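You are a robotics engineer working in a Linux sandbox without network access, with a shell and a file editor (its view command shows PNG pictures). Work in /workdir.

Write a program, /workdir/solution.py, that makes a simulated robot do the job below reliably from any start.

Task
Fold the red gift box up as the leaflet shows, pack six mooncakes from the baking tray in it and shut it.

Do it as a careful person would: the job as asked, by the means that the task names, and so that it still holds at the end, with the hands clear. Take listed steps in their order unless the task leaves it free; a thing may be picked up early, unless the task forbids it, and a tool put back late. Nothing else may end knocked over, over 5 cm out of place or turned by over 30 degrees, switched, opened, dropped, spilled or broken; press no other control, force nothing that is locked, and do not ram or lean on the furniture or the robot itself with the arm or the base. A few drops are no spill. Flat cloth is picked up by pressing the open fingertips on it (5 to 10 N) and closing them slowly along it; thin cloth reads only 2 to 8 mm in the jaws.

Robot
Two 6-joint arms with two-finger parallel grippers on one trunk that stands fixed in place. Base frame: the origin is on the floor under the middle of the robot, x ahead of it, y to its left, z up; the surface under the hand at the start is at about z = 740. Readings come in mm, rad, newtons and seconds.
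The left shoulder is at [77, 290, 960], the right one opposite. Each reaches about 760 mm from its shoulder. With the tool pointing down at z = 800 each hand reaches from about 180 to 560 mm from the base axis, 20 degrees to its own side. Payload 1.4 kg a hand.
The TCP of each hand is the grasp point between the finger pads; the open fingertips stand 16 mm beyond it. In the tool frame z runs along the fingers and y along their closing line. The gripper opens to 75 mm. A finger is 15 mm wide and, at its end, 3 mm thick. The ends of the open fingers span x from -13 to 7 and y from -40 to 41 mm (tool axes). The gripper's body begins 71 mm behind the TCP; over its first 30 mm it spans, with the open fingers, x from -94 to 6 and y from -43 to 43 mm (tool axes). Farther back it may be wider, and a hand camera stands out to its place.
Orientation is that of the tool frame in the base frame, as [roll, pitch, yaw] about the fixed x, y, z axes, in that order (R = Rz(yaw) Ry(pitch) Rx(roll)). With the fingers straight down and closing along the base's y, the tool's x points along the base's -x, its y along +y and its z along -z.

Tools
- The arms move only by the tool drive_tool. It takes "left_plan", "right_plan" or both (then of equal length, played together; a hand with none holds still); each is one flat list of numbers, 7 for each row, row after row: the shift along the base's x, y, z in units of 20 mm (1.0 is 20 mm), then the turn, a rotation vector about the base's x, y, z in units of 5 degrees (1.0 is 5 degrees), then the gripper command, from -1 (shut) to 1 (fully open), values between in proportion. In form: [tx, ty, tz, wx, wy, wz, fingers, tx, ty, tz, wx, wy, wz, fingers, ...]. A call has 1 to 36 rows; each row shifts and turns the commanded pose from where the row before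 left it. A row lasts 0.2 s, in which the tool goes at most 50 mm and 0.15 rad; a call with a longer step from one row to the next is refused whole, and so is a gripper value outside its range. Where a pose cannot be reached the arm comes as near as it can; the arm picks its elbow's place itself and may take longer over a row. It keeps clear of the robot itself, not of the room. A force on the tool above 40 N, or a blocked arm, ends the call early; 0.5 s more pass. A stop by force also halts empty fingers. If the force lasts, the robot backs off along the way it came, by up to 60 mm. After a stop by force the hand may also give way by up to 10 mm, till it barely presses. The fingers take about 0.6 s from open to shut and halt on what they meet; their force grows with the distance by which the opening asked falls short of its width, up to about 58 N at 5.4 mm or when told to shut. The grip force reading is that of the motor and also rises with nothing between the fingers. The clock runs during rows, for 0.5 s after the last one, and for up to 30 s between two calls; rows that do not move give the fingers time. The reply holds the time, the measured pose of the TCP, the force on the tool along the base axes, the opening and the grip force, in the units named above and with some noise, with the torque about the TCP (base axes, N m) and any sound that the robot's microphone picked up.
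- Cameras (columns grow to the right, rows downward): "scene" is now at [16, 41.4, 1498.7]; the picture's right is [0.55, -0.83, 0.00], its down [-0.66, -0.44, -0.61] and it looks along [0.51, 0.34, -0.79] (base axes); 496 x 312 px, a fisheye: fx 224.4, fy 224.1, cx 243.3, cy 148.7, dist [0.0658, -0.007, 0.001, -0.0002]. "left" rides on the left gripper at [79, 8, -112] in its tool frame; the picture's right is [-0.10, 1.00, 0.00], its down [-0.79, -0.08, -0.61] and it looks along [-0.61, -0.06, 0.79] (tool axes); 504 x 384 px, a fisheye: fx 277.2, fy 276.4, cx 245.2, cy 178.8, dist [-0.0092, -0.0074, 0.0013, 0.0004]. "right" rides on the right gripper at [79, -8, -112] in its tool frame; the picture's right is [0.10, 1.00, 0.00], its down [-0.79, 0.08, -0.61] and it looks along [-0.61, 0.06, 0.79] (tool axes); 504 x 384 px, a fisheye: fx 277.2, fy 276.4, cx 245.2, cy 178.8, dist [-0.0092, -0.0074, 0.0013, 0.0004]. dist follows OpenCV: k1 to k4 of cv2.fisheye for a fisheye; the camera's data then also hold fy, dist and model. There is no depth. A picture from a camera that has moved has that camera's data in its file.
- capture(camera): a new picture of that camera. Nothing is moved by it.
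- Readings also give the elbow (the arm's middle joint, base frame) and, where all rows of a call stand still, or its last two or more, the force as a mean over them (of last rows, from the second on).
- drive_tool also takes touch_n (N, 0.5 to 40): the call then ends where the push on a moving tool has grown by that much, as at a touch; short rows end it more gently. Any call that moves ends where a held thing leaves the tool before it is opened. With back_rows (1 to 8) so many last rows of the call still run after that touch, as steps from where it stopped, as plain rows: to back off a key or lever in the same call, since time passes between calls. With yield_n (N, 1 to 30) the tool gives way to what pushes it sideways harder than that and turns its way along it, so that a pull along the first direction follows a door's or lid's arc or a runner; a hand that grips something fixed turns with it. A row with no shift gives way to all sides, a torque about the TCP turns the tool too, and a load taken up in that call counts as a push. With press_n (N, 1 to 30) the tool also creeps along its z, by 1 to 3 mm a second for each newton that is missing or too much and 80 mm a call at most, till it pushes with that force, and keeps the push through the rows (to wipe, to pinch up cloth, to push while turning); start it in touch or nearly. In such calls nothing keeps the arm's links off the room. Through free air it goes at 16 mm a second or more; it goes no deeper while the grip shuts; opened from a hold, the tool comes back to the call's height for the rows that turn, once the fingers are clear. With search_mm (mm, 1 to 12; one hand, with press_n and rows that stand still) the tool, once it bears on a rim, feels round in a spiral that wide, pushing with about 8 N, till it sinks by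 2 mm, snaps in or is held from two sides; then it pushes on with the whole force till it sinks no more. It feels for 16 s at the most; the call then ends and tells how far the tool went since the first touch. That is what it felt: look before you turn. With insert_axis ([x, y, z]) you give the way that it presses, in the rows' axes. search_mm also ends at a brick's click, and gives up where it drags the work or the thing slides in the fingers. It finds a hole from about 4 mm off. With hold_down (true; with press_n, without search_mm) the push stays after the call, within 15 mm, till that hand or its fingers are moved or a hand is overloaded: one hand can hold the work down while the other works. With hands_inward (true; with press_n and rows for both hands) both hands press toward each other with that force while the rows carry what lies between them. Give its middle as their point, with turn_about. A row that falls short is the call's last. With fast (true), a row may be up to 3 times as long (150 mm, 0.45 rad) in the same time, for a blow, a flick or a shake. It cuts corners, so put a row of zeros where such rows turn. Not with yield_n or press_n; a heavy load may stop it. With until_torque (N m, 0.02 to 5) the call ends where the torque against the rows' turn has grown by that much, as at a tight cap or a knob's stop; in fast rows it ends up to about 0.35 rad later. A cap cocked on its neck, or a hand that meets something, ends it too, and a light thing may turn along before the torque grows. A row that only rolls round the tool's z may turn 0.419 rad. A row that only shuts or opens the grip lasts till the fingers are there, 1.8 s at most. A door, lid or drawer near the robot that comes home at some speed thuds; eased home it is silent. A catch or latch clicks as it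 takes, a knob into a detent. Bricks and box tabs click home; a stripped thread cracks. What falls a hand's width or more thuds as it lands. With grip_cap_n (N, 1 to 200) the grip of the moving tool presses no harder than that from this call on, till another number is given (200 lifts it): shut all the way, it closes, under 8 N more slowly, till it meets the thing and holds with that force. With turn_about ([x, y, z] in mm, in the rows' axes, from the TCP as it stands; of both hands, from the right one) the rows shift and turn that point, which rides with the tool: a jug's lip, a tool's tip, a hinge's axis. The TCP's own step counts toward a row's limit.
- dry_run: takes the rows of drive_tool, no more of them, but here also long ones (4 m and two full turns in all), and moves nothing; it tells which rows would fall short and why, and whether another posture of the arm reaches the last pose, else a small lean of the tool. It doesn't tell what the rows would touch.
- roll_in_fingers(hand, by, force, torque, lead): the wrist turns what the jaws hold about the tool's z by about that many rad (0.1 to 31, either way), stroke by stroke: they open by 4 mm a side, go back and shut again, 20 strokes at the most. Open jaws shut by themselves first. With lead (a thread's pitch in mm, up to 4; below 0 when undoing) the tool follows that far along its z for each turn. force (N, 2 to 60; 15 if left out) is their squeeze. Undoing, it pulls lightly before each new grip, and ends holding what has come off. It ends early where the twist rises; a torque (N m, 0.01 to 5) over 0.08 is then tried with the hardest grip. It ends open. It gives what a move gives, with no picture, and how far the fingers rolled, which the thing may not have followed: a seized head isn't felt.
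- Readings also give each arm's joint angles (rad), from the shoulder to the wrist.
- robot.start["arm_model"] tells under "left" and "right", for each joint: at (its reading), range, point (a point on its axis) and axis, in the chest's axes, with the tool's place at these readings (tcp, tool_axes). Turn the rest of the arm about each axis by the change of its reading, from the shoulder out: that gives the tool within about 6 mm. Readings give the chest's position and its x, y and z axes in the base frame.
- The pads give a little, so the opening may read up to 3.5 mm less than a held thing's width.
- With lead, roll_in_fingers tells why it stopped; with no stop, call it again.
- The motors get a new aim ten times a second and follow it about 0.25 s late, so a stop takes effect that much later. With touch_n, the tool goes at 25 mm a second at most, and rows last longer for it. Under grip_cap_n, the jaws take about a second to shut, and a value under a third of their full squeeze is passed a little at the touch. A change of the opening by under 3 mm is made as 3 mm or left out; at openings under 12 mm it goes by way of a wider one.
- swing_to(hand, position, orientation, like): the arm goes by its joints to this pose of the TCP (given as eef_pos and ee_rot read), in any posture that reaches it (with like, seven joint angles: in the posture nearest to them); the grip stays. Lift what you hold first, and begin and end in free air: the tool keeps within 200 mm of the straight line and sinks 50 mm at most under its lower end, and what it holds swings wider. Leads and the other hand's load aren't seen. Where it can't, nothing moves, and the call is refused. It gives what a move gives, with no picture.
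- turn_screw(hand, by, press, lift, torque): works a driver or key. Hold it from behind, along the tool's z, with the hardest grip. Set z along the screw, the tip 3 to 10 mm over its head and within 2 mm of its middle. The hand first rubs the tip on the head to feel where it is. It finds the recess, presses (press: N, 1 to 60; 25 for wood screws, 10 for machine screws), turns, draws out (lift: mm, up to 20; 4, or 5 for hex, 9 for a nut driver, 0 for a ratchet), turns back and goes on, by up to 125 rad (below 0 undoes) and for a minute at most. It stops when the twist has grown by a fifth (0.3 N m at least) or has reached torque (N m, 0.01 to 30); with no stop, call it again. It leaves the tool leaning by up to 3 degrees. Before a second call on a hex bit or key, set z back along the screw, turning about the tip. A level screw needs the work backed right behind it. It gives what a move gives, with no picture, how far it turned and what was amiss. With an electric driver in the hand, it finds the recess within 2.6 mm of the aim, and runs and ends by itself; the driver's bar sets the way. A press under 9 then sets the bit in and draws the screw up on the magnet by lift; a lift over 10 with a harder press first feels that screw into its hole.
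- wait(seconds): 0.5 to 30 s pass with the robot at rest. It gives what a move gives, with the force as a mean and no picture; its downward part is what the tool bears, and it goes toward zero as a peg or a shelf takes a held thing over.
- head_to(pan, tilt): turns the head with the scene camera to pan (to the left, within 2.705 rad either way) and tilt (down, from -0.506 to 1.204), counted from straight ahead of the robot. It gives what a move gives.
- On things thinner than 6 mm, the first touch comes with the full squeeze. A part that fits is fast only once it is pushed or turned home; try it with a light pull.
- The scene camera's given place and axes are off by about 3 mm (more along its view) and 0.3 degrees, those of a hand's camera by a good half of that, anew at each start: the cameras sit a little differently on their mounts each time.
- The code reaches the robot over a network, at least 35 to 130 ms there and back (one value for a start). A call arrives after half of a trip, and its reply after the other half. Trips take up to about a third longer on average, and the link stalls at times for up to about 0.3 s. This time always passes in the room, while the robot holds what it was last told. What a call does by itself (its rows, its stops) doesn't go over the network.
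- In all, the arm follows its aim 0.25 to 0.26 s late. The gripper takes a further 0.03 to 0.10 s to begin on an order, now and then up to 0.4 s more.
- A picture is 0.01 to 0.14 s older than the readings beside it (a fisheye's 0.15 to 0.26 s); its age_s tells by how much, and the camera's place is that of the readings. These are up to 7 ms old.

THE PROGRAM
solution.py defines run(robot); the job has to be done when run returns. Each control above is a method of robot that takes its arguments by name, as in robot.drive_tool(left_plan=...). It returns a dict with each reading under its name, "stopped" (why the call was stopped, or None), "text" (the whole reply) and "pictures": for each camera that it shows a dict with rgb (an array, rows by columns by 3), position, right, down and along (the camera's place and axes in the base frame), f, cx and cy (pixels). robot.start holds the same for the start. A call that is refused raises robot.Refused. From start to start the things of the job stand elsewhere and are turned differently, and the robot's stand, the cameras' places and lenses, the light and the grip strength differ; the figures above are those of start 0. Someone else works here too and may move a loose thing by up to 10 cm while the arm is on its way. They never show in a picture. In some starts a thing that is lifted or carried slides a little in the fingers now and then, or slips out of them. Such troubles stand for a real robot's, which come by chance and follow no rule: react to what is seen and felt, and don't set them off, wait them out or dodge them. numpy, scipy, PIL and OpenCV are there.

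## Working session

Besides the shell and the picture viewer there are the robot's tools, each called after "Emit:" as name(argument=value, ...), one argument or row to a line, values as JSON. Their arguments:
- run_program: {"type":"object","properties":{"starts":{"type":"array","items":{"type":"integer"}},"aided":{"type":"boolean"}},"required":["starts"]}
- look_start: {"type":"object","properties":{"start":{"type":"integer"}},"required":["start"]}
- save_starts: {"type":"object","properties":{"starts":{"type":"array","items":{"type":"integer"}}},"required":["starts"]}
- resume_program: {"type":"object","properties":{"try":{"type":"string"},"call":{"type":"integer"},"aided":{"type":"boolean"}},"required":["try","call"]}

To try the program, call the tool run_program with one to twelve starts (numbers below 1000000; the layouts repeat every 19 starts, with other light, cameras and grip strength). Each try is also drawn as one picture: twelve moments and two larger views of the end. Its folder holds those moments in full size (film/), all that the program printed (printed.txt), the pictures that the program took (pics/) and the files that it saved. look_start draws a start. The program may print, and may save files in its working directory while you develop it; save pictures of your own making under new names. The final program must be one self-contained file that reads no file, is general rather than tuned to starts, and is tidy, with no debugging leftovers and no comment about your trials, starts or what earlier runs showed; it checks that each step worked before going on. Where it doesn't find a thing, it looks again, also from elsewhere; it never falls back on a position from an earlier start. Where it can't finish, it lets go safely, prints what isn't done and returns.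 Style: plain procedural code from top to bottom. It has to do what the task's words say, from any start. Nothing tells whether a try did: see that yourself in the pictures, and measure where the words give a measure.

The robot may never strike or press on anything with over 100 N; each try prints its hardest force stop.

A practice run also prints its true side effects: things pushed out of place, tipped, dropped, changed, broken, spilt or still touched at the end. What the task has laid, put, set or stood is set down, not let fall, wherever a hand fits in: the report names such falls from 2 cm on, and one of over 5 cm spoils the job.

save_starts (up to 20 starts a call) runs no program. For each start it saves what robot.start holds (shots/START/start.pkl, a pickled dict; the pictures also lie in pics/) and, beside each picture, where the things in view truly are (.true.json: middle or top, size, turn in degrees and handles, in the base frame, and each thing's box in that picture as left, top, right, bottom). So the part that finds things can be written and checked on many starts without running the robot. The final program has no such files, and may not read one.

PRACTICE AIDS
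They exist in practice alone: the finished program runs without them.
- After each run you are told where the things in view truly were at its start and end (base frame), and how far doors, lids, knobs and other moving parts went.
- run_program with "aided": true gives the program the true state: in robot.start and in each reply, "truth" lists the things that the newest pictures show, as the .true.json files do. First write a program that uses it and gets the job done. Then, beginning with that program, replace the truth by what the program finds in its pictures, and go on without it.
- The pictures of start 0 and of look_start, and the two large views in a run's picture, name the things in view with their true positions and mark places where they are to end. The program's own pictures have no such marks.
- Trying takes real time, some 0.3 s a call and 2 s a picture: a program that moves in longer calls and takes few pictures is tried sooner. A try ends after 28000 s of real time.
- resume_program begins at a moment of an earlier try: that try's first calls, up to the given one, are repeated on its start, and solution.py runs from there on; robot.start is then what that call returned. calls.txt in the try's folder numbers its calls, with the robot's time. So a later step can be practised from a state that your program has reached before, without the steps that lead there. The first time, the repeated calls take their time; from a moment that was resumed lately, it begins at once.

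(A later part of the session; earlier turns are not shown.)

```bash
cd /workdir/src; cat p6_strokes.py p7_steps.py
```

```text
# ---------------------------------------------------------------- strokes

RESTS = {"left": pose(turn(Z, 25) @ DOWN, (280, 410, 1000)), "right": pose(turn(Z, -5) @ DOWN, (300, -320, 1000))}
SIDES = {"left": 1, "right": -1}
HELD = ("table", *PANELS)
STIFFNESS = 1.1      # N mm that it takes to fold 1 mm of crease
CREASE_LENGTHS = {"side": 147, "ear": 46, "front": 203, "top": 198, "inner": 198, "back": 203, "lid": 194, "flap": 184, "wing": 131}


def moment(crease):
    return STIFFNESS * CREASE_LENGTHS[crease.split()[-1]]


def pointing(along, closing):
    """The tool's orientation with its fingers along one direction, closing as nearly as can be along another."""
    z = unit(along)
    x = unit(np.cross(closing, z))
    return np.column_stack([x, np.cross(z, x), z])


def on_box(rot, point, place, gap, push=(0, 0, 0), **more):
    """A waypoint given in the box frame: this point of the tool is to be at that place.  rot may be an array of them."""
    box, tool = box_pose(), np.tile(np.eye(4), (*rot.shape[:-2], 1, 1))
    tool[..., :3, :3], tool[..., :3, 3] = rot, place - rot @ point
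    return step_to(box @ tool, gap, np.array(push, float) @ box[:3, :3].T, **more)


def backed_off(point, by, speed=140):
    """A waypoint in free air, shifted from another."""
    return step_to(shifted(point.tool, by), point.gap, speed=speed, angles=point.angles)


def lowest_corner(rot, y):
    """The point of a fingertip's edge, this far from the tool's middle, that is nearest to the table."""
    return np.array([-6 * np.clip(8 * rot[2, 0], -1, 1), y, TIP])


def with_children(crease):
    return [crease] + [name for child, p in PANELS.items() if p.parent == crease for name in with_children(child)]


def panel_at(panel, angles):
    return panel_poses({**bends(), **angles})[panel]


def lever(crease, angles, place):
    """How a place of the box moves as a crease bends, in mm for each rad."""
    frame = panel_at(crease, angles)
    return np.cross(frame[:3, :3] @ PANELS[crease].axis, place - carry(frame, PANELS[crease].pivot))


def hold_path(spot, rot, force, brace):
    """Press the box's floor onto the table with the shut fingers."""
    def at(z, push=(0, 0, 0), **more):
        return on_box(rot, lowest_corner(rot, 0), np.r_[spot, z], 0, push, **more)
    return [at(100), at(12, speed=100), at(CARD, speed=30), at(CARD, -force * Z, speed=60), at(CARD, np.r_[brace, -force], speed=60)]


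FLOOR_SPOTS = [(u, v) for u in (-42, 0, 42) for v in (-66, 0, 66)]


def holds(force, best, brace=(0, 0), spots=FLOOR_SPOTS):
    """Ways to hold the box down, near the best spot if there is room."""
    leans = [(0, 0)] + [(lean, way) for lean in (14, 28, 40) for way in range(0, 360, 45)]
    return [(np.hypot(u - best[0], v - best[1]) / 12 + (lean / 12) ** 2,
             partial(hold_path, (u, v), turn(turn(Z, way)[0], lean) @ turn(Z, spin) @ DOWN, force, brace))
            for u, v in spots for lean, way in leans for spin in range(0, 360, 45)]


def in_wall(wall, spot):
    """The middle of an upright wall's thickness at a spot of the blank.  The front wall is double."""
    return carry(panel_at(wall, {wall: 90}), np.r_[spot, CARD / 2 + 3.5 * (wall == "front")])


def wall_grips(walls, pitches):
    """Ways to pinch one of these upright walls from above: cost, wall, spot and the tool's orientation."""
    grips = []
    for wall in walls:
        s = SIDES.get(wall.split()[0], 0)
        spots, across = ([(u, s * 118) for u in (-35, -10, 15, 35)], Y) if s else ([(-94, v) for v in (-60, -20, 20, 60)], X)
        grips += [((pitch / 18) ** 2, wall, spot, turn(across, pitch) @ pointing(-Z, flip * across)) for spot in spots for pitch in pitches for flip in (1, -1)]
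    return grips


def standing_walls():
    angles = bends()
    return [name + " side" for name in SIDES if angles[name + " side"] > 60] + ["front"] * int(angles["top"] + angles["inner"] > 170)


def clamp_path(wall, spot, rot, force):
    """Pinch a standing wall, which sets it upright, and press the box onto the table by it."""
    place = in_wall(wall, spot)

    def at(gap, back=0, push=(0, 0, 0), **more):
        return on_box(rot, (TIP + back) * Z, place, gap, push, **more)
    return [at(50, 85), at(50, speed=70, then=partial(squeeze, force=200, seconds=0)), at(0), at(0, 0, -force * Z, speed=60, angles={wall: 90})]


def clamps(force):
    """Ways to hold the box by a wall."""
    return [(cost, partial(clamp_path, wall, spot, rot, force)) for cost, wall, spot, rot in wall_grips(standing_walls(), range(-36, 37, 12))]


def lift_path(crease, panel, rim, inward, rot, squeeze, top):
    """Start a crease: the pad of one finger slides along the table against a panel's cut edge and takes it up by
    friction.  If the panel does not hang on the crease, the whole blank tilts up about it."""
    gap, down, hinge = 34, -6 * Z, PANELS[crease]
    sense = 1 if panel in with_children(crease) else -1
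    pad = lowest_corner(rot, -np.sign(rot[:, 1] @ inward) * gap / 2)
    rim = carry(panel_at(panel, {}), np.r_[rim, 0]) * (1, 1, 0)
    pull = 1.8 * moment(crease) / np.linalg.norm(lever(crease, {}, rim))

    def at(place, push=(0, 0, 0), along=0, **more):
        return on_box(turn(hinge.axis, sense * along) @ rot, pad, place, gap, push, **more)

    def raised(angle, share):
        bend = about(hinge.pivot, hinge.axis, sense * angle)
        changes = tipped(crease, angle) if sense < 0 else {crease: angle}
        push = squeeze * bend[:3, :3] @ inward + share * pull * bend[:3, 2]
        return at(carry(bend, rim), push, 0.85 * max(angle - 8, 0), speed=40 + 1.5 * angle, angles=changes)
    outside, rest = rim - 6 * inward, 0.5 * (top - 20)
    path = [at(outside + 70 * Z), at(outside + 9 * Z, speed=100), at(outside - Z, speed=25),
            at(outside, down, speed=40, then=partial(rests_on, level=0)),
            at(rim, down + 3 * inward, speed=25), at(rim, down + (squeeze + 1) * inward, speed=40)]
    path += [raised(angle, min(angle / 10, 1)) for angle in (0, 3, 8, 16, 24, 32, top)]
    path[-1].then = partial(keep_still, seconds=1)
    path += [raised(angle, 0) for angle in np.linspace(top, rest, 4)[1:]]
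    loose = backed_off(path[-1], -14 * box_pose()[:3, :3] @ inward, 40)
    return path + [loose, backed_off(loose, 60 * Z)]


def lifts(crease, rims, squeeze, top):
    """Ways to start a crease, at any of these places: cost, panel, place on its rim, and the direction onto it."""
    return [(cost + (pitch / 14) ** 2,
             partial(lift_path, crease, panel, rim, inward, turn(np.cross(inward, Z), 11) @ turn(inward, pitch) @ pointing(-Z, flip * inward), squeeze, top))
            for cost, panel, rim, inward in rims for pitch in range(-40, 41, 10) for flip in (1, -1)]


def tipped(crease, angle, raised=0):
    """What changes when the box tips up about a crease whose panel stays on the table."""
    hinge = PANELS[crease]
    middle = carry(box_pose() @ about(hinge.pivot, hinge.axis, -angle), np.zeros(3)) + raised * Z
    return {crease: angle, **dict(zip(("roll", "pitch", "x", "y", "z"), (*(-angle * hinge.axis[:2]), *middle)))}


def tilt_path(crease, wall, spot, rot, top):
    """Start a crease with the table's help: pinch a side wall hard and tip the box up about the crease."""
    hinge, place = PANELS[crease], in_wall(wall, spot)

    def at(angle, gap, back=0, **more):
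        bend, raised = about(hinge.pivot, hinge.axis, -angle), min(angle / 4, 5)
        changes = {**tipped(crease, angle, raised), wall: 90}
        return on_box(bend[:3, :3] @ rot, (TIP + back) * Z, carry(bend, place) + raised * Z, gap, angles=changes, **more)
    path = [at(0, 44, 90), at(0, 44, speed=70, then=partial(squeeze, force=200, seconds=0))]
    path += [at(angle, 0, speed=70) for angle in np.linspace(0, top, 6)[1:]]
    path[-1].then = partial(keep_still, seconds=3)
    path += [at(angle, 0, speed=70) for angle in np.linspace(top, 0, 5)[1:]]
    path += [at(0, 44), at(0, 44, 75)]
    path[-1].angles = {crease: 0.55 * (top - 20)}
    return path


def contact(crease, panel, angles, rim, inward, rot, overlap, finger=0):
    """Where a fingertip must be to bear on a panel's outer face, reaching over a place of its rim, and the force that
    folds the crease from there.  A finger that stands steeper than the panel bears on the rim with its flank."""
    def part(vectors, direction, least):
        return np.maximum(vectors @ direction, least)[..., None]
    frame = panel_at(panel, angles)
    edge, normal, across, along = carry(frame, np.r_[rim, 0]), frame[:3, 2], frame[:3, :3] @ inward, rot[..., 2]
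    steep = part(along, -normal, 0)
    way = np.where(steep, along, across)
    tip = edge + way * np.minimum(overlap / np.hypot(steep, part(way, across, 0.4)), (edge[2] - 1.5) / part(way, -Z, 0.01))
    press = unit(normal * part(along, across, 0.05) + across * steep)
    used = FINGER * finger >= abs(finger) if finger else FINGER != 0
    points = (HAND_CENTRES[used] - TIP * Z) @ np.swapaxes(rot, -1, -2) + (tip - edge)[..., None, :]
    depths = [(points @ d + HAND_RADII[used]) / part(press, d, 0.01) for d in (normal, across)]
    tip = tip - press * np.minimum(*depths).max(-1, keepdims=True)
    push = unit(press + 0.35 * normal)
    arm = (lever(crease, angles, np.where(steep, edge, tip)) * push).sum(-1, keepdims=True)
    return tip, push * np.minimum(moment(crease) / np.maximum(arm, 1), 9)


def overhang(rot, normal):
    """By how much the shut fingers, 29 mm up, stand out beyond their tips in a direction."""
    reach = (normal @ rot) @ HAND_CENTRES.T + HAND_RADII
    return reach[..., HAND_CENTRES[:, 2] == -13].max(-1) - reach[..., HAND_CENTRES[:, 2] == 15].max(-1)


def sweep_path(crease, panel, rim, inward, overlap, course, hold, rest, by_tip, rots):
    """Fold a crease by pushing a panel with the shut fingers through a course of angles; then let it spring back.
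    Each waypoint has its own orientation.  by_tip asks that the fingers' flanks stay off the panel's rim."""
    rots = iter(rots)

    def at(angles, share=1, away=0, up=0, **more):
        rot = next(rots)
        tip, push = contact(crease, panel, angles, rim, inward, rot, overlap)
        tip = tip - away * unit(push * (1, 1, 0.2))
        tip[..., 2] = np.maximum(tip[..., 2], 1 + 6 * abs(rot[..., 2, 0])) + up
        normal = panel_at(panel, angles)[:3, 2]
        askew = np.degrees(np.arccos(np.clip(unit(push) @ normal, -1, 1)))
        cost = share * (np.maximum(overhang(rot, normal) + 3, 0) / 1.8 if by_tip else askew / 10) ** 2
        return on_box(rot, TIP * Z, tip, 0, share * push, angles=angles, cost=cost, **more)
    path = [at(course[0], 0, 12, up, speed=speed) for up, speed in ((80, 140), (45, 140), (10, 140), (0, 40))]
    path += [at(course[0], 0.5, speed=40)] + [at(angles, speed=70, guessed=True) for angles in course[1:] + course[-1:]]
    path[-1].then = partial(keep_still, seconds=hold)
    path += [at(angles, 0, speed=90) for angles in course[-2::-1] if angles[crease] > rest + 10]
    return path + [at({**course[-1], crease: rest}, 0, 12, up, speed=speed) for up, speed in ((0, 90), (35, 140), (70, 140))]


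def keep_still(hand, seconds):
    if seconds:
        take_reply(S.robot.wait(seconds=seconds)); S.calls += 1; S.last = S.now; log('wait', tstr())


def sweeps(crease, panel, rims, lean, overlap, course, hold, rest):
    """Ways to push a panel over: the fingers lean in across the rim, with their flat side first if they can."""
    choices = []
    for cost, rim, inward, toward in rims:
        for pitch in range(-36, 37, 12):
            for spin in (0, 25, -25, 50, -50):
                for flip in (1, -1):
                    rot = turn(np.cross(toward, Z), lean) @ turn(toward, pitch) @ turn(Z, spin) @ pointing(-Z, flip * toward)
                    if rot[:, 0] @ toward > -0.2:
                        choices.append((cost + (pitch / 14) ** 2 + (spin / 16) ** 2, partial(sweep_path, crease, panel, rim, inward, overlap, course, hold, rest, False, repeat(rot))))
    return choices


def course_of(crease, end, **fixed):
    start = bends()[crease]
    return [{**fixed, crease: angle} for angle in np.linspace(start, end, int(abs(end - start) / 16) + 2)]


def roll_path(creases, panel, rim, inward, rot, course):
    """Fold a panel over with the leading finger.  The other finger comes to stand just behind the panel it hangs on."""
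    base = PANELS[creases[0]].parent
    back = panel_at(base, course[-1])
    face, normal = carry(back, PANELS[creases[0]].pivot * (1, 1, 0)), back[:3, 2]
    finger, standing = np.sign(rot[:, 1] @ normal), next(iter(course[0]))

    def at(angles, share=1, away=0, **more):
        fold = sum(angles.get(c, 0) for c in creases)
        crease = creases[-1] if angles.get(creases[-1], 0) > 0 else creases[0] if fold > 0 else standing
        tip, push = contact(crease, panel, angles, rim, inward, rot, np.interp(angles[standing], (25, 70), (24, 19)), finger)
        tip = tip - away * unit(push)
        gap = np.interp(fold, (15, 75), (14, 62)) if fold < 91 else min((tip - face) @ normal + np.interp(fold, (90, 120), (22, 10)), 62)
        push = push - (fold > 91) * (push @ normal) * normal
        return on_box(rot, np.array([0, finger * gap / 2, TIP]), tip, gap, share * push, angles=angles, **more)
    first = at(course[0], 0, 14, speed=60)
    return [backed_off(first, -60 * first.tool[:3, 2]), first, at(course[0], 0.4, speed=60)] + [at(angles, speed=60, guessed=True) for angles in course[1:]]


def lock_path(v, rot, course):
    """Roll the front wall over the ears, squeeze its inner wall upright and press the top so that the tabs click."""
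    locked = {"front": 90, "top": 90, "inner": 90}

    def at(u, z, gap, down=0, angles=locked, **more):
        return on_box(rot, TIP * Z, np.array([u, v, z]), gap, -down * Z, angles=angles, **more)
    path = roll_path(("top", "inner"), "inner", (-179, v), X, rot, course)
    path[-1].then = partial(set_opening, gap=27)
    path += [at(-66.5, z, 27, 11, {**locked, "inner": 60}, speed=40) for z in (30, 10)]
    path[-1].then = squeeze_home
    path += [at(-73, 10, 30, speed=40), at(-73, 68, 30, then=partial(set_opening, gap=0))]
    return path + [at(-73, 54, 0, speed=30), at(-73, 54, 0, 20, speed=50, then=partial(keep_still, seconds=0.5)), at(-73, 54, 0), at(-73, 85, 0)]


def squeeze_home(hand):
    """Squeeze the double wall until its two layers meet; between squeezes the fingers slide deeper."""
    for _ in range(4):
        squeeze(hand, 200, 0)
        gap = S.now[hand + "_finger_gap"]
        if gap < 10.5:
            return set_opening(hand, 20)
        set_opening(hand, gap + 9)
        go(hand, step_to(S.goal[hand].tool, push=S.goal[hand].push - 3 * Z))
    return False


def set_opening(hand, gap):
    send({hand: [(S.aim[hand], gap)] * 3}, grip_cap_n=200)


def squeeze(hand, force, seconds):
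    """Shut the fingers with this force where the hand is."""
    send({hand: [(S.aim[hand], 0)] * 7}, grip_cap_n=force)
    keep_still(hand, seconds)


def twist_path(panel, spot, rot, course, hold, rest, opening):
    """Pinch a panel at a spot and carry it through a course of angles, then back to where it will rest.
    rot is the tool's orientation as it would be on the flat blank."""
    grasp = pose(rot, np.r_[spot, CARD / 2] - TIP * rot[:, 2])

    def at(angles, gap, back=0, **more):
        return step_to(box_pose() @ panel_at(panel, angles) @ grasp @ pose(place=-back * Z), gap, angles=angles, **more)
    path = [at(course[0], opening, 70), at(course[0], opening, speed=70, then=partial(squeeze, force=200, seconds=0))]
    path += [at(angles, 0) for angles in course[1:]]
    path[-1].then = partial(keep_still, seconds=hold)
    eased = [{name: angle + t * (rest[name] - angle) for name, angle in course[-1].items()} for t in np.linspace(0.2, 1, 5)]
    return path + [at(angles, 0) for angles in eased] + [at(rest, 30), at(rest, 30, 60)]


def shift_path(wall, spot, rot, target):
    """Slide the box to another pose (x, y, yaw), pinching a standing wall at this spot; rot is the tool's in the wall's frame."""
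    grasp = panel_at(wall, {}) @ pose(rot, np.r_[spot, CARD / 2] - TIP * rot[:, 2])

    def at(share, gap, back=0, **more):
        changes = {name: S.mean[SHAPE.index(name)] * (1 - share) + share * value for name, value in zip(("x", "y", "yaw"), target)}
        return step_to(box_pose(shape_with(changes)[BOX]) @ grasp @ pose(place=-back * Z), gap, angles=changes, **more)
    path = [at(0, 44, 90), at(0, 44, speed=70, then=partial(squeeze, force=15, seconds=0))]
    return path + [at(share, 0, speed=60) for share in (0.25, 0.5, 0.75, 1)] + [at(1, 44), at(1, 44, 80)]

# ---------------------------------------------------------------- the steps of the job

def go_to_rest(hand):
    travel(hand, RESTS[hand], 75)


def carry_out(choices, touched, hold_choices=None):
    """Plan a stroke, hold the box with the other hand if it takes that, make the stroke and take both hands away."""
    cost, hand, stroke, hold = choose(choices, ("table", *touched), hold_choices)
    log('PLAN', show((cost, hand, stroke, hold)))
    if hand is None:
        raise Failed("no pose of the hands fits")
    if hold:
        travel(other(hand), hold()[0].tool, hold()[0].gap)
        look(other(hand))
        holding = hold()
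        follow(other(hand), holding)
        for name, value in holding[-1].angles.items():
            expect(name, value, 2)
        box_may_have_moved(3); cheat()
    travel(hand, stroke()[0].tool, stroke()[0].gap)
    look(hand)
    path = stroke()
    allowed(hand, path)
    done = follow(hand, path)
    if not done:
        raise Failed("stopped")
    if hold:
        go(other(hand), *[step_to(p.tool, p.gap, speed=80) for p in holding[-2::-1]])
    for name, value in path[-1].angles.items():
        if name in CREASES or name in ('x', 'y', 'yaw') and not hold:
            expect(name, value, 8)
    box_may_have_moved(3)
    cheat()
    look(hand)
    for each in (hand, other(hand))[:1 + bool(hold)]:
        go_to_rest(each)
    look("scene")
    cheat()


def side_lift_job(name):
    s, far = SIDES[name], other(name) + " side"
    rims = [(abs(u) / 20, far, (u, -s * 151.2), s * Y) for u in (0, -45, 45)]
    return lifts(name + " side", rims, 7 if bends()[far] < 6 else 4, 40), list(PANELS), holds(18, (0, 126 * s), (0, -2 * s), [(u, 126 * s) for u in (0, -35, 35)])


def side_sweep_job(name):
    s, crease = SIDES[name], name + " side"
    rims = [(abs(u) / 20, (u, s * 151.2), -s * Y, -s * Y) for u in (0, -45, 45)]
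    return sweeps(crease, crease, rims, 30, 14, course_of(crease, 155), 10, 88), with_children(crease), holds(20, (0, -66 * s), (0, 2 * s))


def ear_job(name, end, top, wait=0):
    s, e, crease = SIDES[name], -1 if end == "front" else 1, f"{name} {end} ear"
    stroke = partial(sweep_path, crease, crease, (e * 123, s * 143), -s * Y, 29, course_of(crease, top), wait, 0.57 * top, True)
    return steered(stroke, ("table", crease, end)), [crease, end], holds(14, (0, -66 * s)) + [(cost + 6, hold) for cost, hold in clamps(8)]


def tilt_job(crease, tops):
    walls = [name + " side" for name in SIDES]
    choices = [(cost / 2 + (tops[0] - top) / 2, partial(tilt_path, crease, wall, spot, rot, top))
               for top in tops for cost, wall, spot, rot in wall_grips(walls, range(-56, 57, 7))]
    return choices, [*walls, "floor"], None


def front_roll_job():
    course = course_of("front", 90) + [{"front": 90, "top": min(b, 90), "inner": max(b - 90, 0)} for b in range(15, 121, 15)]
    choices = [(abs(v) / 30 + (pitch / 14) ** 2 + (lean / 6) ** 2,
                partial(lock_path, v, turn(Y, -lean) @ turn(X, pitch) @ pointing(-Z, flip * X), course))
               for v in (0, -28, 28) for pitch in range(-36, 37, 12) for lean in (0, 8, -8) for flip in (1, -1)]
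    return choices, [*with_children("front"), "left front ear", "right front ear", "floor"], clamps(12)


def lid_spots(s):
    return [(u, v * s) for u in (145, 185, 225) for v in (-60, -10, 40, 75)]


def wing_start_job(name):
    s, wing = SIDES[name], name + " wing"
    choices = [((105 - top) / 4 + ((pitch - 10) / 25) ** 2 + abs(u - 225) / 15,
                partial(twist_path, wing, (u, s * 111), turn(Z, s * pitch) @ pointing(-s * Y, flip * Z), [{wing: a} for a in np.linspace(45, top, 4)], 1, {wing: 0.55 * (top - 12)}, 75))
               for top in (105, 90, 75) for u in (210, 228) for pitch in range(-10, 51, 10) for flip in (1, -1)]
    return choices, with_children("back"), None


def wing_sweep_job(name, top=165):
    s, crease = SIDES[name], name + " wing"
    stroke = partial(sweep_path, crease, crease, (192, s * 138.6), -s * Y, 12, course_of(crease, top), 5, 0.57 * top, False)
    return steered(stroke, ("table", crease, "lid")), [crease, "lid"], holds(18, (200, -10 * s), (0, 2 * s), lid_spots(s))


def back_job():
    choices = []
    for name, s in SIDES.items():
        wing = name + " wing"
        for top in (90, 78, 66):
            course = course_of("back", top, **{wing: 90})
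            choices += [((90 - top) / 2 + (pitch / 20) ** 2 + (225 - u) / 15, partial(twist_path, wing, (u, s * 114), turn(Z, s * pitch) @ pointing(-s * Y, flip * Z), course, 3, {"back": 0.55 * (top - 12), wing: 90}, 44))
                        for u in (185, 205, 225) for pitch in range(-20, 41, 10) for flip in (1, -1)]
    return choices, with_children("back"), holds(15, (0, 0))


def shift_job(target):
    locked = bends()["inner"] > 80
    walls = [("front", (-98, v), X) for v in (0, -60, 60)] if locked else [(n + " side", (u, s * 122), -s * Y) for n, s in (("left", 1), ("right", -1)) for u in (0, -40, 40) if bends()[n + " side"] > 50]
    choices = [((pitch / 18) ** 2, partial(shift_path, wall, spot, turn(Z, pitch) @ pointing(inward, flip * Z), target))
               for wall, spot, inward in walls for pitch in range(-45, 46, 15) for flip in (1, -1)]
    return choices, ['left side', 'right side'] if not locked else with_children('front'), None
```

```bash
cd /workdir/src; cat dev.py xc.py x9.py; cat build.sh; cat ../tmp/off.py
```

```text
# ---------------------------------------------------------------- development only
import pickle, os
np.set_printoptions(precision=1, suppress=True, linewidth=220)
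LOG = open('log.txt', 'w')
TRUE_NAMES = {'front wall': 'front', 'wall top': 'top', 'inner wall': 'inner', 'back wall': 'back', 'lid': 'lid', 'left lid wing': 'left wing', 'right lid wing': 'right wing'}
def log(*a):
    print(*a, file=LOG, flush=True)
def truth(reply=None):
    out = {}
    for t in (reply or S.last).get('truth', []):
        n = t['name']
        if n == 'red gift box': out['box'] = (*t['centre'], t['yaw'] + 90, t['tilt'])
        elif n.startswith('red gift box ') and 'now' in t:
            n = n[13:]; n = TRUE_NAMES.get(n, n)
            out[n if n in CREASES else 'flap'] = t['now']
    return out
def short(n): return ''.join(w[0] for w in n.split()) if ' ' in n else n
def tstr():
    t = truth()
    return ' '.join(f"{short(k)}={np.round(v).astype(int)}" for k, v in t.items() if k == 'box' or abs(v - (S.seen.get(k, 0))) >= 1.5 or (S.goal['left'] and k in S.goal['left'].angles) or (S.goal['right'] and k in S.goal['right'].angles))
S.calls = 0; S.shots = 0; S.seen = {}
def notes(a): return [l[:120] for l in a['text'].split('\n') if not l.startswith(('time', 'left_', 'right_', 'chest', 'head pan', 'left joints', 'right joints')) and l.strip()]
def trace(kind, a, b):
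    if kind == 'drive':
        S.calls += 1; S.last = a; B = inverse(box_pose())
        for h in b:
            tip = carry(B @ tool_pose(h), TIP * Z); g = S.goal[h]
            e = tip - carry(B @ g.tool, TIP * Z) if g else 0
            log(f"#{S.calls} t={a['time']:.0f} {h[0]} tip", tip, 'e', e, [round(v) for k, v in g.angles.items() if k in CREASES] if g else '', 'F', B[:3, :3] @ a[h + '_contact_force'], 'gap', a[h + '_finger_gap'], a[h + '_grip_force'], a['stopped'] or '', '|', tstr(), notes(a) or '')
    elif kind == 'picture':
        S.calls += 1; S.last = a
    elif kind == 'fit':
        fit, view = a, b; S.shots += 1
        im = cv2.resize(view.rgb[:, :, ::-1], None, fx=2, fy=2, interpolation=cv2.INTER_CUBIC)
        cs, _ = cv2.findContours(view.hidden.astype(np.uint8), cv2.RETR_LIST, cv2.CHAIN_APPROX_NONE)
        cv2.drawContours(im, [c * 2 for c in cs], -1, (200, 100, 0), 1)
        if fit is not None:
            for p, ok in zip(fit.pixels, fit.agree): cv2.circle(im, tuple(np.round(2 * p + .5).astype(int)), 1, (0, 255, 0) if ok else (0, 255, 255), -1)
            log(f"#{S.calls} look {view.name} n={len(fit.agree)} ok={fit.agree.mean():.2f} chi={fit.surprise:.0f} box", (S.mean[BOX] + fit.y[6:12])[[0, 1, 5]], ' '.join(f'{short(k)}={v:.0f}' for k, v in zip(CREASES, S.mean[BENDS] + fit.y[12:]) if abs(v - S.seen.get(k, 0)) > 3), '|', tstr())
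        cv2.putText(im, f'#{S.calls}', (5, 25), 0, .8, (0, 255, 255), 2)
        cv2.imwrite(f'v{S.calls:03d}_{view.name}.jpg', im)
def save_state(name):
    pickle.dump({k: v for k, v in vars(S).items() if k != 'robot'}, open(f'state_{name}.pkl', 'wb')); log('STATE', name, 'after call', S.calls)
def load_state(robot, path):
    vars(S).update(pickle.load(open(path, 'rb'))); S.robot = robot; S.seen = bends()

def show(best):
    c,h,st,ho=best
    if h is None: return 'NONE'
    d=lambda r: f"z{np.round(r[:,2],1)}x{np.round(r[:,0],1)}"
    rot=box_pose()[:3,:3].T@st()[2].tool[:3,:3]
    rim=[a for a in st.args if isinstance(a,tuple) and len(a)==2 and not isinstance(a[0],str)]
    return f"{c:4.0f} {st.func.__name__[:-5]} {h[0]} {rim[0] if rim else ''} {d(rot)}" + (f" hold {ho.args[:1+(ho.func is clamp_path)]} {d(ho.args[1+(ho.func is clamp_path)])}" if ho else '')
def cheat():
    t = truth(); S.seen.update(t)
    for k, v in t.items():
        if k != 'box' and abs(bends()[k] - v) > 3: log('  cheat', k, round(bends()[k]), v); expect(k, v, 2)
def things_from_truth(reply):
    n = 0
    for t in reply.get('truth', []):
        if t['name'] in ('baking tray', 'mooncake'):
            n += 1; S.things[t['name'] + str(n)] = block(pose(turn(Z, t['yaw']), t['centre']), t['size'])
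def hand_rot(hand, place, lean, spin=0, roll=0):
    d = np.asarray(place)[:2] - S.arm[hand].points[0][:2]
    return turn(Z, np.degrees(np.arctan2(d[1], d[0]))) @ turn(Y, -lean) @ turn(X, roll) @ turn(Z, spin) @ DOWN
def calibrate(robot):
    begin(robot); things_from_truth(robot.start)
    move({h: [step_to(RESTS[h], 75, speed=200)] for h in HANDS})
    take_reply(robot.head_to(pan=0.35, tilt=1.1)); S.calls += 1
    view = take_picture('scene'); log('search', search_box(view), S.mean[BOX])
    fit = fit_box(view); trace('fit', fit, view); accept(fit)
    for hand, views in [('left', [(0, 0, 130, 5, 0, 0), (-30, 20, 80, 15, 45, 10), (0, 0, 60, 15, -35, -15)]), ('right', [(-30, -60, 130, 25, 0, 0), (-30, -50, 80, 35, -50, 10), (-30, -50, 60, 30, 30, -15)])]:
        for u, v, z, lean, spin, roll in views:
            p = carry(box_pose(), (u, v, z))
            travel(hand, pose(hand_rot(hand, p, lean, spin, roll), p), 75)
            look(hand)
        go_to_rest(hand)
    look('scene')
def peek(cam='scene'):
    S.last = S.robot.capture(camera=cam); S.calls += 1; log('peek', tstr())
def do(name, job):
    log('=====', name)
    carry_out(*job); save_state(name)
def guarded(f):
    def run(robot):
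        import traceback
        try: f(robot)
        except Exception: log(traceback.format_exc()[-900:]); peek()
    return run
def spring(hand):
    """force from the joints' deflection, box frame, with friction taken off in the sense last moved"""
    arm, q = S.arm[hand], read_joints(hand)
    tool, points, axes = chain(arm, q)
    J = np.cross(axes, carry(tool, TIP * Z) - points) / 1000
    d = joints_for(arm, S.aim[hand]) - q
    f = np.linalg.lstsq(J * GIVE[:, None] / LAG[:, None], (d - LAG * S.sense[hand]) / LAG, rcond=None)[0]
    return box_pose()[:3, :3].T @ f
STEPS = [('ll', lambda: side_lift_job('left')), ('rl', lambda: side_lift_job('right')), ('ls', lambda: side_sweep_job('left')), ('rs', lambda: side_sweep_job('right')),
         ('lbe', lambda: ear_job('left', 'back', 156, 2)), ('lfe', lambda: ear_job('left', 'front', 160, 3)), ('rfe', lambda: ear_job('right', 'front', 160, 3)),
         ('fl', lambda: tilt_job('front', (68, 60))), ('fr', front_roll_job),
         ('shift', lambda: shift_job((340, 150, 10))), ('rbe', lambda: ear_job('right', 'back', 156, 2)), 
         ('bl', lambda: tilt_job('back', (66, 58, 50, 42))), ('lwl', lambda: wing_start_job('left')), ('rwl', lambda: wing_start_job('right')), ('lws', lambda: wing_sweep_job('left')), ('rws', lambda: wing_sweep_job('right')),
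         ('bs', back_job)]
def steps(robot, state, first, last, watch=()):
    load_state(robot, '/workdir/runs/' + state + '.pkl'); S.watch = watch
    names = [n for n, _ in STEPS]
    for name, job in STEPS[names.index(first):names.index(last) + 1]:
        S.stepwise = name in getattr(S, 'watch', ())
        do(name, job())
        t = truth()
        if name in ('ll', 'rl', 'fl', 'bl') and t.get({'ll': 'left side', 'rl': 'right side', 'fl': 'front', 'bl': 'back'}[name], 9) < 4: raise Failed('lift')
@guarded
def run(robot):
    steps(robot, '065_start2/state_rbe', 'bl', 'bs', ('lwl',))
#!/bin/bash
cd /workdir/src; cat p1_base.py p2_belief.py p3_move.py p4_vision.py $( ls p[5-8]_*.py 2>/dev/null ) dev.py "$@" > ../solution.py; python3 -m py_compile ../solution.py
import sys, os, time, pickle
os.chdir('/workdir/tmp')
exec(open('/workdir/solution.py').read())
class Fake:
    start = pickle.load(open('/workdir/shots/3/start.pkl','rb'))
begin(Fake)
def setbox(x,y,yaw,**a):
    S.mean[[0,1,5]]=x,y,yaw; S.mean[BENDS]=0
    for k,v in a.items():
        for i,c in enumerate(CREASES):
            if c==k or c.endswith(' '+k): S.mean[BENDS.start+i]=v
from collections import Counter
def why(hand, path, touched):
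    arm=S.arm[hand]; q=joints_for(arm,np.array([p.tool for p in path]))
    low = np.maximum(arm.range[:, 0], (-180, -180, 25, -180, 10, -180)); high = np.minimum(arm.range[:, 1], (180, 180, 180, 180, 170, 180))
    m=np.stack([q-low,high-q])
    if m.min()<5:
        i=np.unravel_index(m.argmin(),m.shape); return f"J{i[2]+1}{'-+'[i[0]]}", m.min()-5
    names=["table",*PANELS,*S.things]; worst=(99,)
    for k,p in enumerate(path):
        c=arm_spheres(hand,p.tool[None],p.gap)
        blocks=[block(pose(place=(0, 0, TABLE - 500)), (4000, 4000, 1000)), *box_blocks(p.angles), *S.things.values()]
        g=distances(c,blocks)[0]; near=[n in touched for n in names]; g[:FINGER_ENDS,near]=np.inf; g[:50,near]+=8
        i=np.unravel_index(g.argmin(),g.shape); part='tip' if i[0]<34 else 'fing' if i[0]<50 else 'body' if i[0]<71 else 'cam' if i[0]<74 else 'link'
        worst=min(worst,(g.min(),f'{names[i[1]]}/{part}@{k}'))
        a=aim_for(hand,q[k],0,p.push); ca=arm_spheres(hand,a[None],p.gap)
        worst=min(worst,(distances(c,BODY)[:,:-3].min()-5,f'plate@{k}'),(distances(ca,BODY)[:,:-3].min()-8,f'plateaim@{k}'),(room_from_robot(c)-4.9,'self'),(room_from_robot(ca)-7.9,'selfaim'))
        if slack(arm,joints_for(arm,a))<1.5: return 'aimslack',0
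    return ('ok ' if worst[0]>=2 else '')+worst[1], worst[0]
def WHY(job):
    S.blocks={}
    for h in HANDS:
        c=Counter(); best={}
        for cost,st in job[0]:
            r,v=why(h,st(),('table',*job[1])); c[r]+=1; best[r]=max(best.get(r,-999),v)
        print('     ',h,[(k,n,round(best[k])) for k,n in c.most_common(9)])
def T(name,job,w=False):
    t=time.time(); c,touched,h=job; b=choose(c,('table',*touched),h); print('  ',name,show(b),round(time.time()-t,1))
    if w: WHY(job)
    return b
def load(p): load_state(Fake,'/workdir/runs/'+p+'.pkl')
def why_steered(stroke,touched):
    stages=stroke(repeat(ROTATIONS))
    for hand in HANDS:
        arm=S.arm[hand]; out=[]
        for point in stages:
            spare = slack(arm, joints_for(arm, point.tool)); own = point.cost + (1 + ROTATIONS[:, 2, 2]) * 25
            index = np.flatnonzero((spare > 7) & (own < 30))
            if len(index)==0: out.append(f'0/{(spare>7).sum()}'); continue
            centres = arm_spheres(hand, point.tool[index], point.gap)
            room = np.minimum(room_from_things(centres, point.angles, touched), room_from_robot(centres) - 12)
            out.append(f'{(room>3).sum()}/{len(index)}')
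        print('    ',hand,' '.join(out))
```

```bash
cd /workdir/src; cat p4_vision.py; cat ../last.sh ../sum.sh; ls ../runs | tail -5; ls ../runs/066_start2 ../runs/066_start2/film | head -80
```

```text
# ---------------------------------------------------------------- seeing

def project(view, points):
    """Pixels of base-frame points in a fisheye picture."""
    q = (np.asarray(points, float) - view.pose[:3, 3]) @ view.pose[:3, :3]
    r = np.hypot(q[..., 0], q[..., 1]) + 1e-9
    a = np.arctan2(r, q[..., 2])
    d = a * np.polyval([*view.dist[::-1], 1], np.minimum(a, 1.6) ** 2) / r
    return view.centre + view.focal * q[..., :2] * d[..., None]


def rays(view, pixels):
    p = (np.asarray(pixels, float) - view.centre) / view.focal
    d = np.linalg.norm(p, axis=-1) + 1e-9
    a = d
    for _ in range(8):
        a = d / np.polyval([*view.dist[::-1], 1], a ** 2)
    return np.concatenate([p * (np.sin(a) / d)[..., None], np.cos(a)[..., None]], -1) @ view.pose[:3, :3].T


def on_level(view, pixels, z):
    r = rays(view, pixels)
    return view.pose[:3, 3] + r * ((z - view.pose[2, 3]) / np.minimum(r[..., 2], -1e-3))[..., None]


def camera_pose(view, mean):
    """Where the camera truly stood, under these values of the belief."""
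    if view.name == "scene":
        return view.given @ nudged(np.eye(4), mean[HEAD])
    hidden = mean[ARMS[view.name]]
    tool = true_tool(S.arm[view.name], view.q, view.read, view.sense, hidden)
    return tool @ inverse(view.read) @ view.given @ nudged(np.eye(4), hidden[SEAT])


def fill_hull(mask, view, corners):
    """Mark in a mask what a convex body covers."""
    t = np.linspace(0, 1, 5)[:, None, None, None]
    points = (corners[:, None] * t + corners[None] * (1 - t)).reshape(-1, 3)
    points = points[unit(points - view.pose[:3, 3]) @ view.pose[:3, 2] > 0.1]
    if len(points) > 3:
        cv2.fillConvexPoly(mask, cv2.convexHull(project(view, points).round().astype(np.int32)), 1)


def robot_mask(view):
    """The pixels that the robot itself may cover, and the lens's black corners."""
    mask = np.zeros(view.rgb.shape[:2], np.uint8)
    cube = np.array([(x, y, z) for x in (-1, 1) for y in (-1, 1) for z in (-1, 1)])
    for hand in HANDS:
        tool, parts = tool_pose(hand), gripper_parts(S.now[hand + "_finger_gap"])
        for part in parts[:-1] if hand == view.name else parts:
            fill_hull(mask, view, carry(tool, part))
        if hand != view.name:
            links = arm_spheres(hand, tool[None], 0)[0, len(HAND_RADII):]
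            for a, b in zip(links, links[1:]):
                fill_hull(mask, view, np.vstack([a + 34 * cube, b + 34 * cube]))
    if view.name == "scene":
        for y in range(-350, 400, 100):
            fill_hull(mask, view, cube * (90, 50, 14) + (89, y, 848))
    black = (cv2.blur(view.rgb.max(2), (3, 3)) < 10).astype(np.uint8)
    return cv2.dilate(mask | black, np.ones((5, 5) if view.name == "scene" else (9, 9), np.uint8)) > 0


def take_picture(name):
    """A picture with its camera's pose, a map of how red each pixel is, and the robot's mask."""
    reply = S.robot.capture(camera=name)
    shot = reply["pictures"][name]
    axes = Rotation.from_matrix(np.transpose([shot["right"], shot["down"], shot["along"]])).as_matrix()
    view = SimpleNamespace(name=name, rgb=np.asarray(shot["rgb"]), given=pose(axes, shot["position"]), dist=shot["dist"],
                           focal=np.array([shot["f"], shot["fy"]]), centre=np.array([shot["cx"], shot["cy"]]))
    if name != "scene":
        view.q, view.read, view.sense = read_joints(name), read_pose(name), S.sense[name].copy()
    view.pose = camera_pose(view, S.mean)
    view.smooth = gaussian_filter(view.rgb.astype(np.float32), (0.6, 0.6, 0))
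    view.hidden = robot_mask(view)
    r, g, b = np.moveaxis(view.smooth, 2, 0)
    view.red = (r - g > 0.38 * r) & (r - g > 12) & (g - b < 0.5 * (r - g))
    trace("picture", reply, view)
    return view


def edge_samples():
    """Points along the cut edges of the blank and its slots: panel, place and outward direction."""
    samples = []
    for index, panel in enumerate(PANELS.values()):
        outline = panel.outline
        for a, b in zip(outline, np.roll(outline, -1, 0)):
            length, along = np.linalg.norm(b - a), unit(b - a)
            for s in np.linspace(3, length - 3, int(length / 5)) if length > 8 else ():
                samples.append((index, *(a + s * along), -along[1], along[0]))
    samples = np.array(samples)
    return samples[:, 0].astype(int), samples[:, 1:3], samples[:, 3:5]


EDGE_PANEL, EDGE_PLACE, EDGE_OUT = edge_samples()


def placed_panels(box, angles):
    """The pose of each panel in the base frame, as one array."""
    return box_pose(box) @ np.array(list(panel_poses(dict(zip(CREASES, angles))).values()))


def box_silhouette(view, panels):
    """The box as it would look: for each pixel (at twice the resolution) whether card covers it."""
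    mask = np.zeros(np.multiply(view.rgb.shape[:2], 2), np.uint8)
    t = np.linspace(0, 1, 8, endpoint=False)[None, :, None]
    for place, panel in zip(panels, PANELS.values()):
        rim = (panel.outline[:, None] * (1 - t) + np.roll(panel.outline, -1, 0)[:, None] * t).reshape(-1, 2)
        for z in (0, CARD / 2, CARD):
            pixels = project(view, carry(place, np.c_[rim, np.full(len(rim), z)]))
            cv2.fillPoly(mask, [np.round(32 * pixels + 8).astype(np.int32)], 1, shift=4)
    return mask


def at_pixels(image, pixels, order=0, outside=0):
    return map_coordinates(image, [pixels[..., 1], pixels[..., 0]], order=order, cval=outside)


def outline_points(view, panels):
    """The edge samples that lie on the box's outline in this view: panel, place in it, pixel, outward normal."""
    places = panels[EDGE_PANEL]

    def pixel(flat, z):
        local = np.c_[flat, np.broadcast_to(z, len(flat))]
        return project(view, np.einsum("nij,nj->ni", places[:, :3, :3], local) + places[:, :3, 3])
    middle = pixel(EDGE_PLACE, CARD / 2)
    along = pixel(EDGE_PLACE + EDGE_OUT[:, ::-1] * (1, -1), CARD / 2) - middle
    normal = unit(along[:, ::-1] * (1, -1))
    normal *= np.sign(((pixel(EDGE_PLACE + EDGE_OUT, CARD / 2) - middle) * normal).sum(1))[:, None]
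    z = np.where(((pixel(EDGE_PLACE, CARD) - middle) * normal).sum(1) > 0, CARD, 0)
    pixels = pixel(EDGE_PLACE, z)
    card = box_silhouette(view, panels)
    good = np.linalg.norm(along, axis=1) > 0.08
    for s, covered in ((-1.5, 1), (1.5, 0), (3.5, 0)):
        good &= (at_pixels(card, 2 * (pixels + s * normal) + 0.5, outside=2) == covered)
        good &= at_pixels(view.hidden.view(np.uint8), pixels + s * normal, outside=1) == 0
    return EDGE_PANEL[good], np.c_[EDGE_PLACE, z][good], pixels[good], normal[good]


def find_edges(view, pixels, normals, reach):
    """Along each normal, the nearest place within reach where red card ends: offset, and whether found."""
    s = np.arange(-np.ceil(reach.max()) - 3, np.ceil(reach.max()) + 3.1, 0.5)
    line = pixels[:, None] + s[None, :, None] * normals[:, None]
    r, g, b = (at_pixels(view.smooth[..., i], line, 1, np.nan) for i in range(3))
    red, hidden = r - g, at_pixels(view.hidden.view(np.uint8), line, outside=1) > 0
    share = red / (r + 8)
    ends = (share[:, :-10] > 0.36) & (g - b < 0.5 * red)[:, :-10] & (red[:, 10:] < 0.45 * red[:, :-10]) & (share[:, 10:] < 0.27)
    ends &= ~hidden[:, 10:] & ~hidden[:, :-10] & (np.abs(s[5:-5]) <= reach[:, None])
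    score = np.where(ends, np.nan_to_num(red[:, 4:-6] - red[:, 6:-4]) / (1 + (s[5:-5] / reach[:, None]) ** 2), 0)
    best = score.argmax(1)
    window = red[np.arange(len(best))[:, None], best[:, None] + np.arange(11)]
    inside = (window - window[:, -1:]) / (window[:, :1] - window[:, -1:] + 1e-6)
    offset = s[best] - 0.25 + 0.5 * np.clip(inside, -0.2, 1.2).sum(1)
    return np.nan_to_num(offset), (score.max(1) > 0) & np.isfinite(offset)


def fit_box(view):
    """Fit camera pose, box pose and creases to the box's outline in a picture, starting from the belief."""
    view.pose = start = camera_pose(view, S.mean)
    link = np.zeros((26, 110))
    link[6:, :20] = np.eye(20)
    for i in np.arange(110)[HEAD if view.name == "scene" else ARMS[view.name]]:
        link[:6, i] = difference(camera_pose(view, S.mean + 0.1 * np.eye(110)[i]), start) / 0.1
    prior = link @ S.cov @ link.T + 1e-6 * np.eye(26)
    firm, spread, y = np.linalg.inv(prior), prior, np.zeros(26)

    def place(y):
        view.pose = nudged(start, y[:6])
        return placed_panels(S.mean[BOX] + y[6:12], S.mean[BENDS] + y[12:])
    for shrink in (1, 0.7, 0.5, 0.35, 0.2, 0.1, 0, 0):
        panel, local, pixels, normals = outline_points(view, place(y))
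        if len(panel) < 12:
            view.pose = start
            return None
        jac = np.empty((len(panel), 26))
        for i in range(26):
            places = place(y + 0.05 * np.eye(26)[i])[panel]
            moved = project(view, np.einsum("nij,nj->ni", places[:, :3, :3], local) + places[:, :3, 3])
            jac[:, i] = ((moved - pixels) * normals).sum(1) / 0.05
        doubt = np.sqrt(np.einsum("ni,ij,nj->n", jac, spread + shrink ** 2 * prior, jac))
        reach = np.clip(2.5 * doubt, 2.5, 40)
        offset, found = find_edges(view, pixels, normals, reach)
        step = np.zeros(26)
        for scale in (1, 0.5, 0.25, 0.15):
            weight = found / (1 + ((offset - jac @ step) / np.maximum(scale * reach, 0.5)) ** 2) ** 2
            information = (jac.T * weight) @ jac
            spread = np.linalg.inv(firm + information)
            step = spread @ (jac.T @ (weight * offset) - firm @ y)
        y = y + step
    place(y)
    agree = found & (np.abs(offset - jac @ step) < 1.2)
    return SimpleNamespace(y=y, gain=S.cov @ link.T @ firm, shrink=prior - spread, agree=agree, panel=panel,
                           pixels=pixels, surprise=y @ firm @ y)


def accept(fit):
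    S.mean = S.mean + fit.gain @ fit.y
    S.cov = S.cov - fit.gain @ fit.shrink @ fit.gain.T
    S.cov = (S.cov + S.cov.T) / 2


def finger_rims(gap):
    """Points on the outline of both fingers as their own camera sees it (tool frame), and the way along it."""
    rims = []
    for s in (1, -1):
        corners = np.array([(6, 22, -50), (6, 7, -13), (6, 1.7, TIP), (6, 0, TIP), (-6, 0, TIP), (-28, 0, -13)])
        corners = (corners + (0, gap / 2, 0)) * (1, s, 1)
        for i, count in ((0, 6), (1, 12), (4, 12)):
            a, b = corners[i], corners[i + 1]
            rims += [(a + t * (b - a), s * unit(b - a)) for t in np.linspace(0.15, 0.85, count)]
    return np.array(rims)[:, 0], np.array(rims)[:, 1]


def fit_fingers(view):
    """Learn how the camera sits on its hand from the fingers' outline against the red card."""
    index = np.arange(110)[ARMS[view.name]][SEAT]
    points, along = finger_rims(S.now[view.name + "_finger_gap"])
    prior, y, mount = S.cov[np.ix_(index, index)], np.zeros(6), inverse(view.read) @ view.given

    def pixels(y, points):
        lens = SimpleNamespace(**{**vars(view), "pose": mount @ nudged(np.eye(4), S.mean[index] + y)})
        return project(lens, points)
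    bare = SimpleNamespace(smooth=view.smooth, hidden=np.zeros_like(view.hidden))
    for reach in (9, 5, 2.5):
        here = pixels(y, points)
        inward = unit((pixels(y, points + along) - here)[:, ::-1] * (1, -1))
        offset, found = find_edges(bare, here, inward, np.full(len(here), reach))
        jac = np.transpose([((pixels(y + 0.05 * e, points) - here) * inward).sum(1) / 0.05 for e in np.eye(6)])
        weight = found / (1 + (2 * offset / reach) ** 2) ** 2
        spread = np.linalg.inv(np.linalg.inv(prior) + (jac.T * weight) @ jac)
        y = y + spread @ (jac.T @ (weight * offset) - np.linalg.solve(prior, y))
    trace("fingers", offset, found)
    if found.sum() > 15:
        accept(SimpleNamespace(y=y, gain=S.cov[:, index] @ np.linalg.inv(prior), shrink=prior - spread))


def search_box(view):
    """Find the box anywhere on the table, with its creases as believed, by the red area it covers."""
    small = view.red[::2, ::2].astype(np.float32) - 0.5
    small[view.hidden[::2, ::2]] = 0
    points = []
    for place, panel in zip(panel_poses(bends()).values(), PANELS.values()):
        low, high = panel.outline.min(0), panel.outline.max(0)
        grid = np.mgrid[low[0] + 4:high[0]:16, low[1] + 4:high[1]:16].reshape(2, -1).T
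        grid = grid[[cv2.pointPolygonTest(panel.outline.astype(np.float32), tuple(p), False) > 0 for p in grid]]
        points.append(carry(place, np.c_[grid, np.zeros(len(grid))]))
    points = np.vstack(points)
    best = (-np.inf, None)
    places = np.mgrid[150:640:12, -150:480:12].reshape(2, -1).T
    for yaw in range(-60, 110, 5):
        cloud = points @ turn(Z, yaw).T + TABLE * Z
        score = at_pixels(small, project(view, cloud[None] + np.c_[places, 0 * places[:, 0]][:, None]) / 2).sum(1)
        best = max(best, (score.max(), (*places[score.argmax()], yaw)))
    for index, value, spread in zip((0, 1, 5), best[1], (10, 10, 4)):
        forget(index, value, spread)
    return best[0] / len(points)


def look(name):
    """Take a picture and learn from it.  Returns the share of the box's outline that was where the fit has it."""
    view = take_picture(name)
    if name != "scene" and S.now[name + "_finger_gap"] > 70:
        fit_fingers(view)
    fit = fit_box(view)
    trace("fit", fit, view)
    if fit is None:
        return 0.0
    if fit.agree.mean() > 0.5:
        accept(fit)
    return fit.agree.mean()

#!/bin/bash
cd /workdir/runs; d=$(ls -d */ | tail -1); echo $d; cat ${d}log.txt ${d}printed.txt 2>/dev/null | sed 's/ gap \([0-9.]*\) \([0-9.]*\)/ g\1,\2/; s/box=\[\([^]]*\)\]/\1/; s/  */ /g' | cut -c1-${1:-230}
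#!/bin/bash
cd /workdir; d=${2:-$(ls -d runs/* | tail -1)}; echo $d; grep -E "PLAN|DRY|^wait|STATE|cheat|look scene|Error|Failed|stop|blocked|force|line |heard|left the tool|NOTE" $d/log.txt | sed 's/box=\[\([^]]*\)\]/\1/; s/ cam \[[^]]*\]//; s/  */ /g; s/\[ /[/g; s/\. / /g' | cut -c1-230 | tail -${1:-70}
062_start2
063_start2
064_start2
065_start2
066_start2
../runs/066_start2:
calls.txt
film
film.png
log.txt
pics
printed.txt
solution.py
state_bl.pkl
state_bs.pkl
state_lwl.pkl
state_lws.pkl
state_rwl.pkl
state_rws.pkl
v199_left.jpg
v206_left.jpg
v208_scene.jpg
v210_left.jpg
v226_left.jpg
v228_scene.jpg
v230_right.jpg
v237_right.jpg
v239_scene.jpg
v241_right.jpg
v244_left.jpg
v258_left.jpg
v261_scene.jpg
v263_left.jpg
v266_right.jpg
v280_right.jpg
v283_scene.jpg
v285_right.jpg
v288_left.jpg
v296_left.jpg
v299_scene.jpg

../runs/066_start2/film:
00_425s.png
01_449s.png
02_476s.png
03_511s.png
04_536s.png
05_557s.png
06_589s.png
07_602s.png
08_637s.png
09_687s.png
10_687s.png
11_687s.png
```

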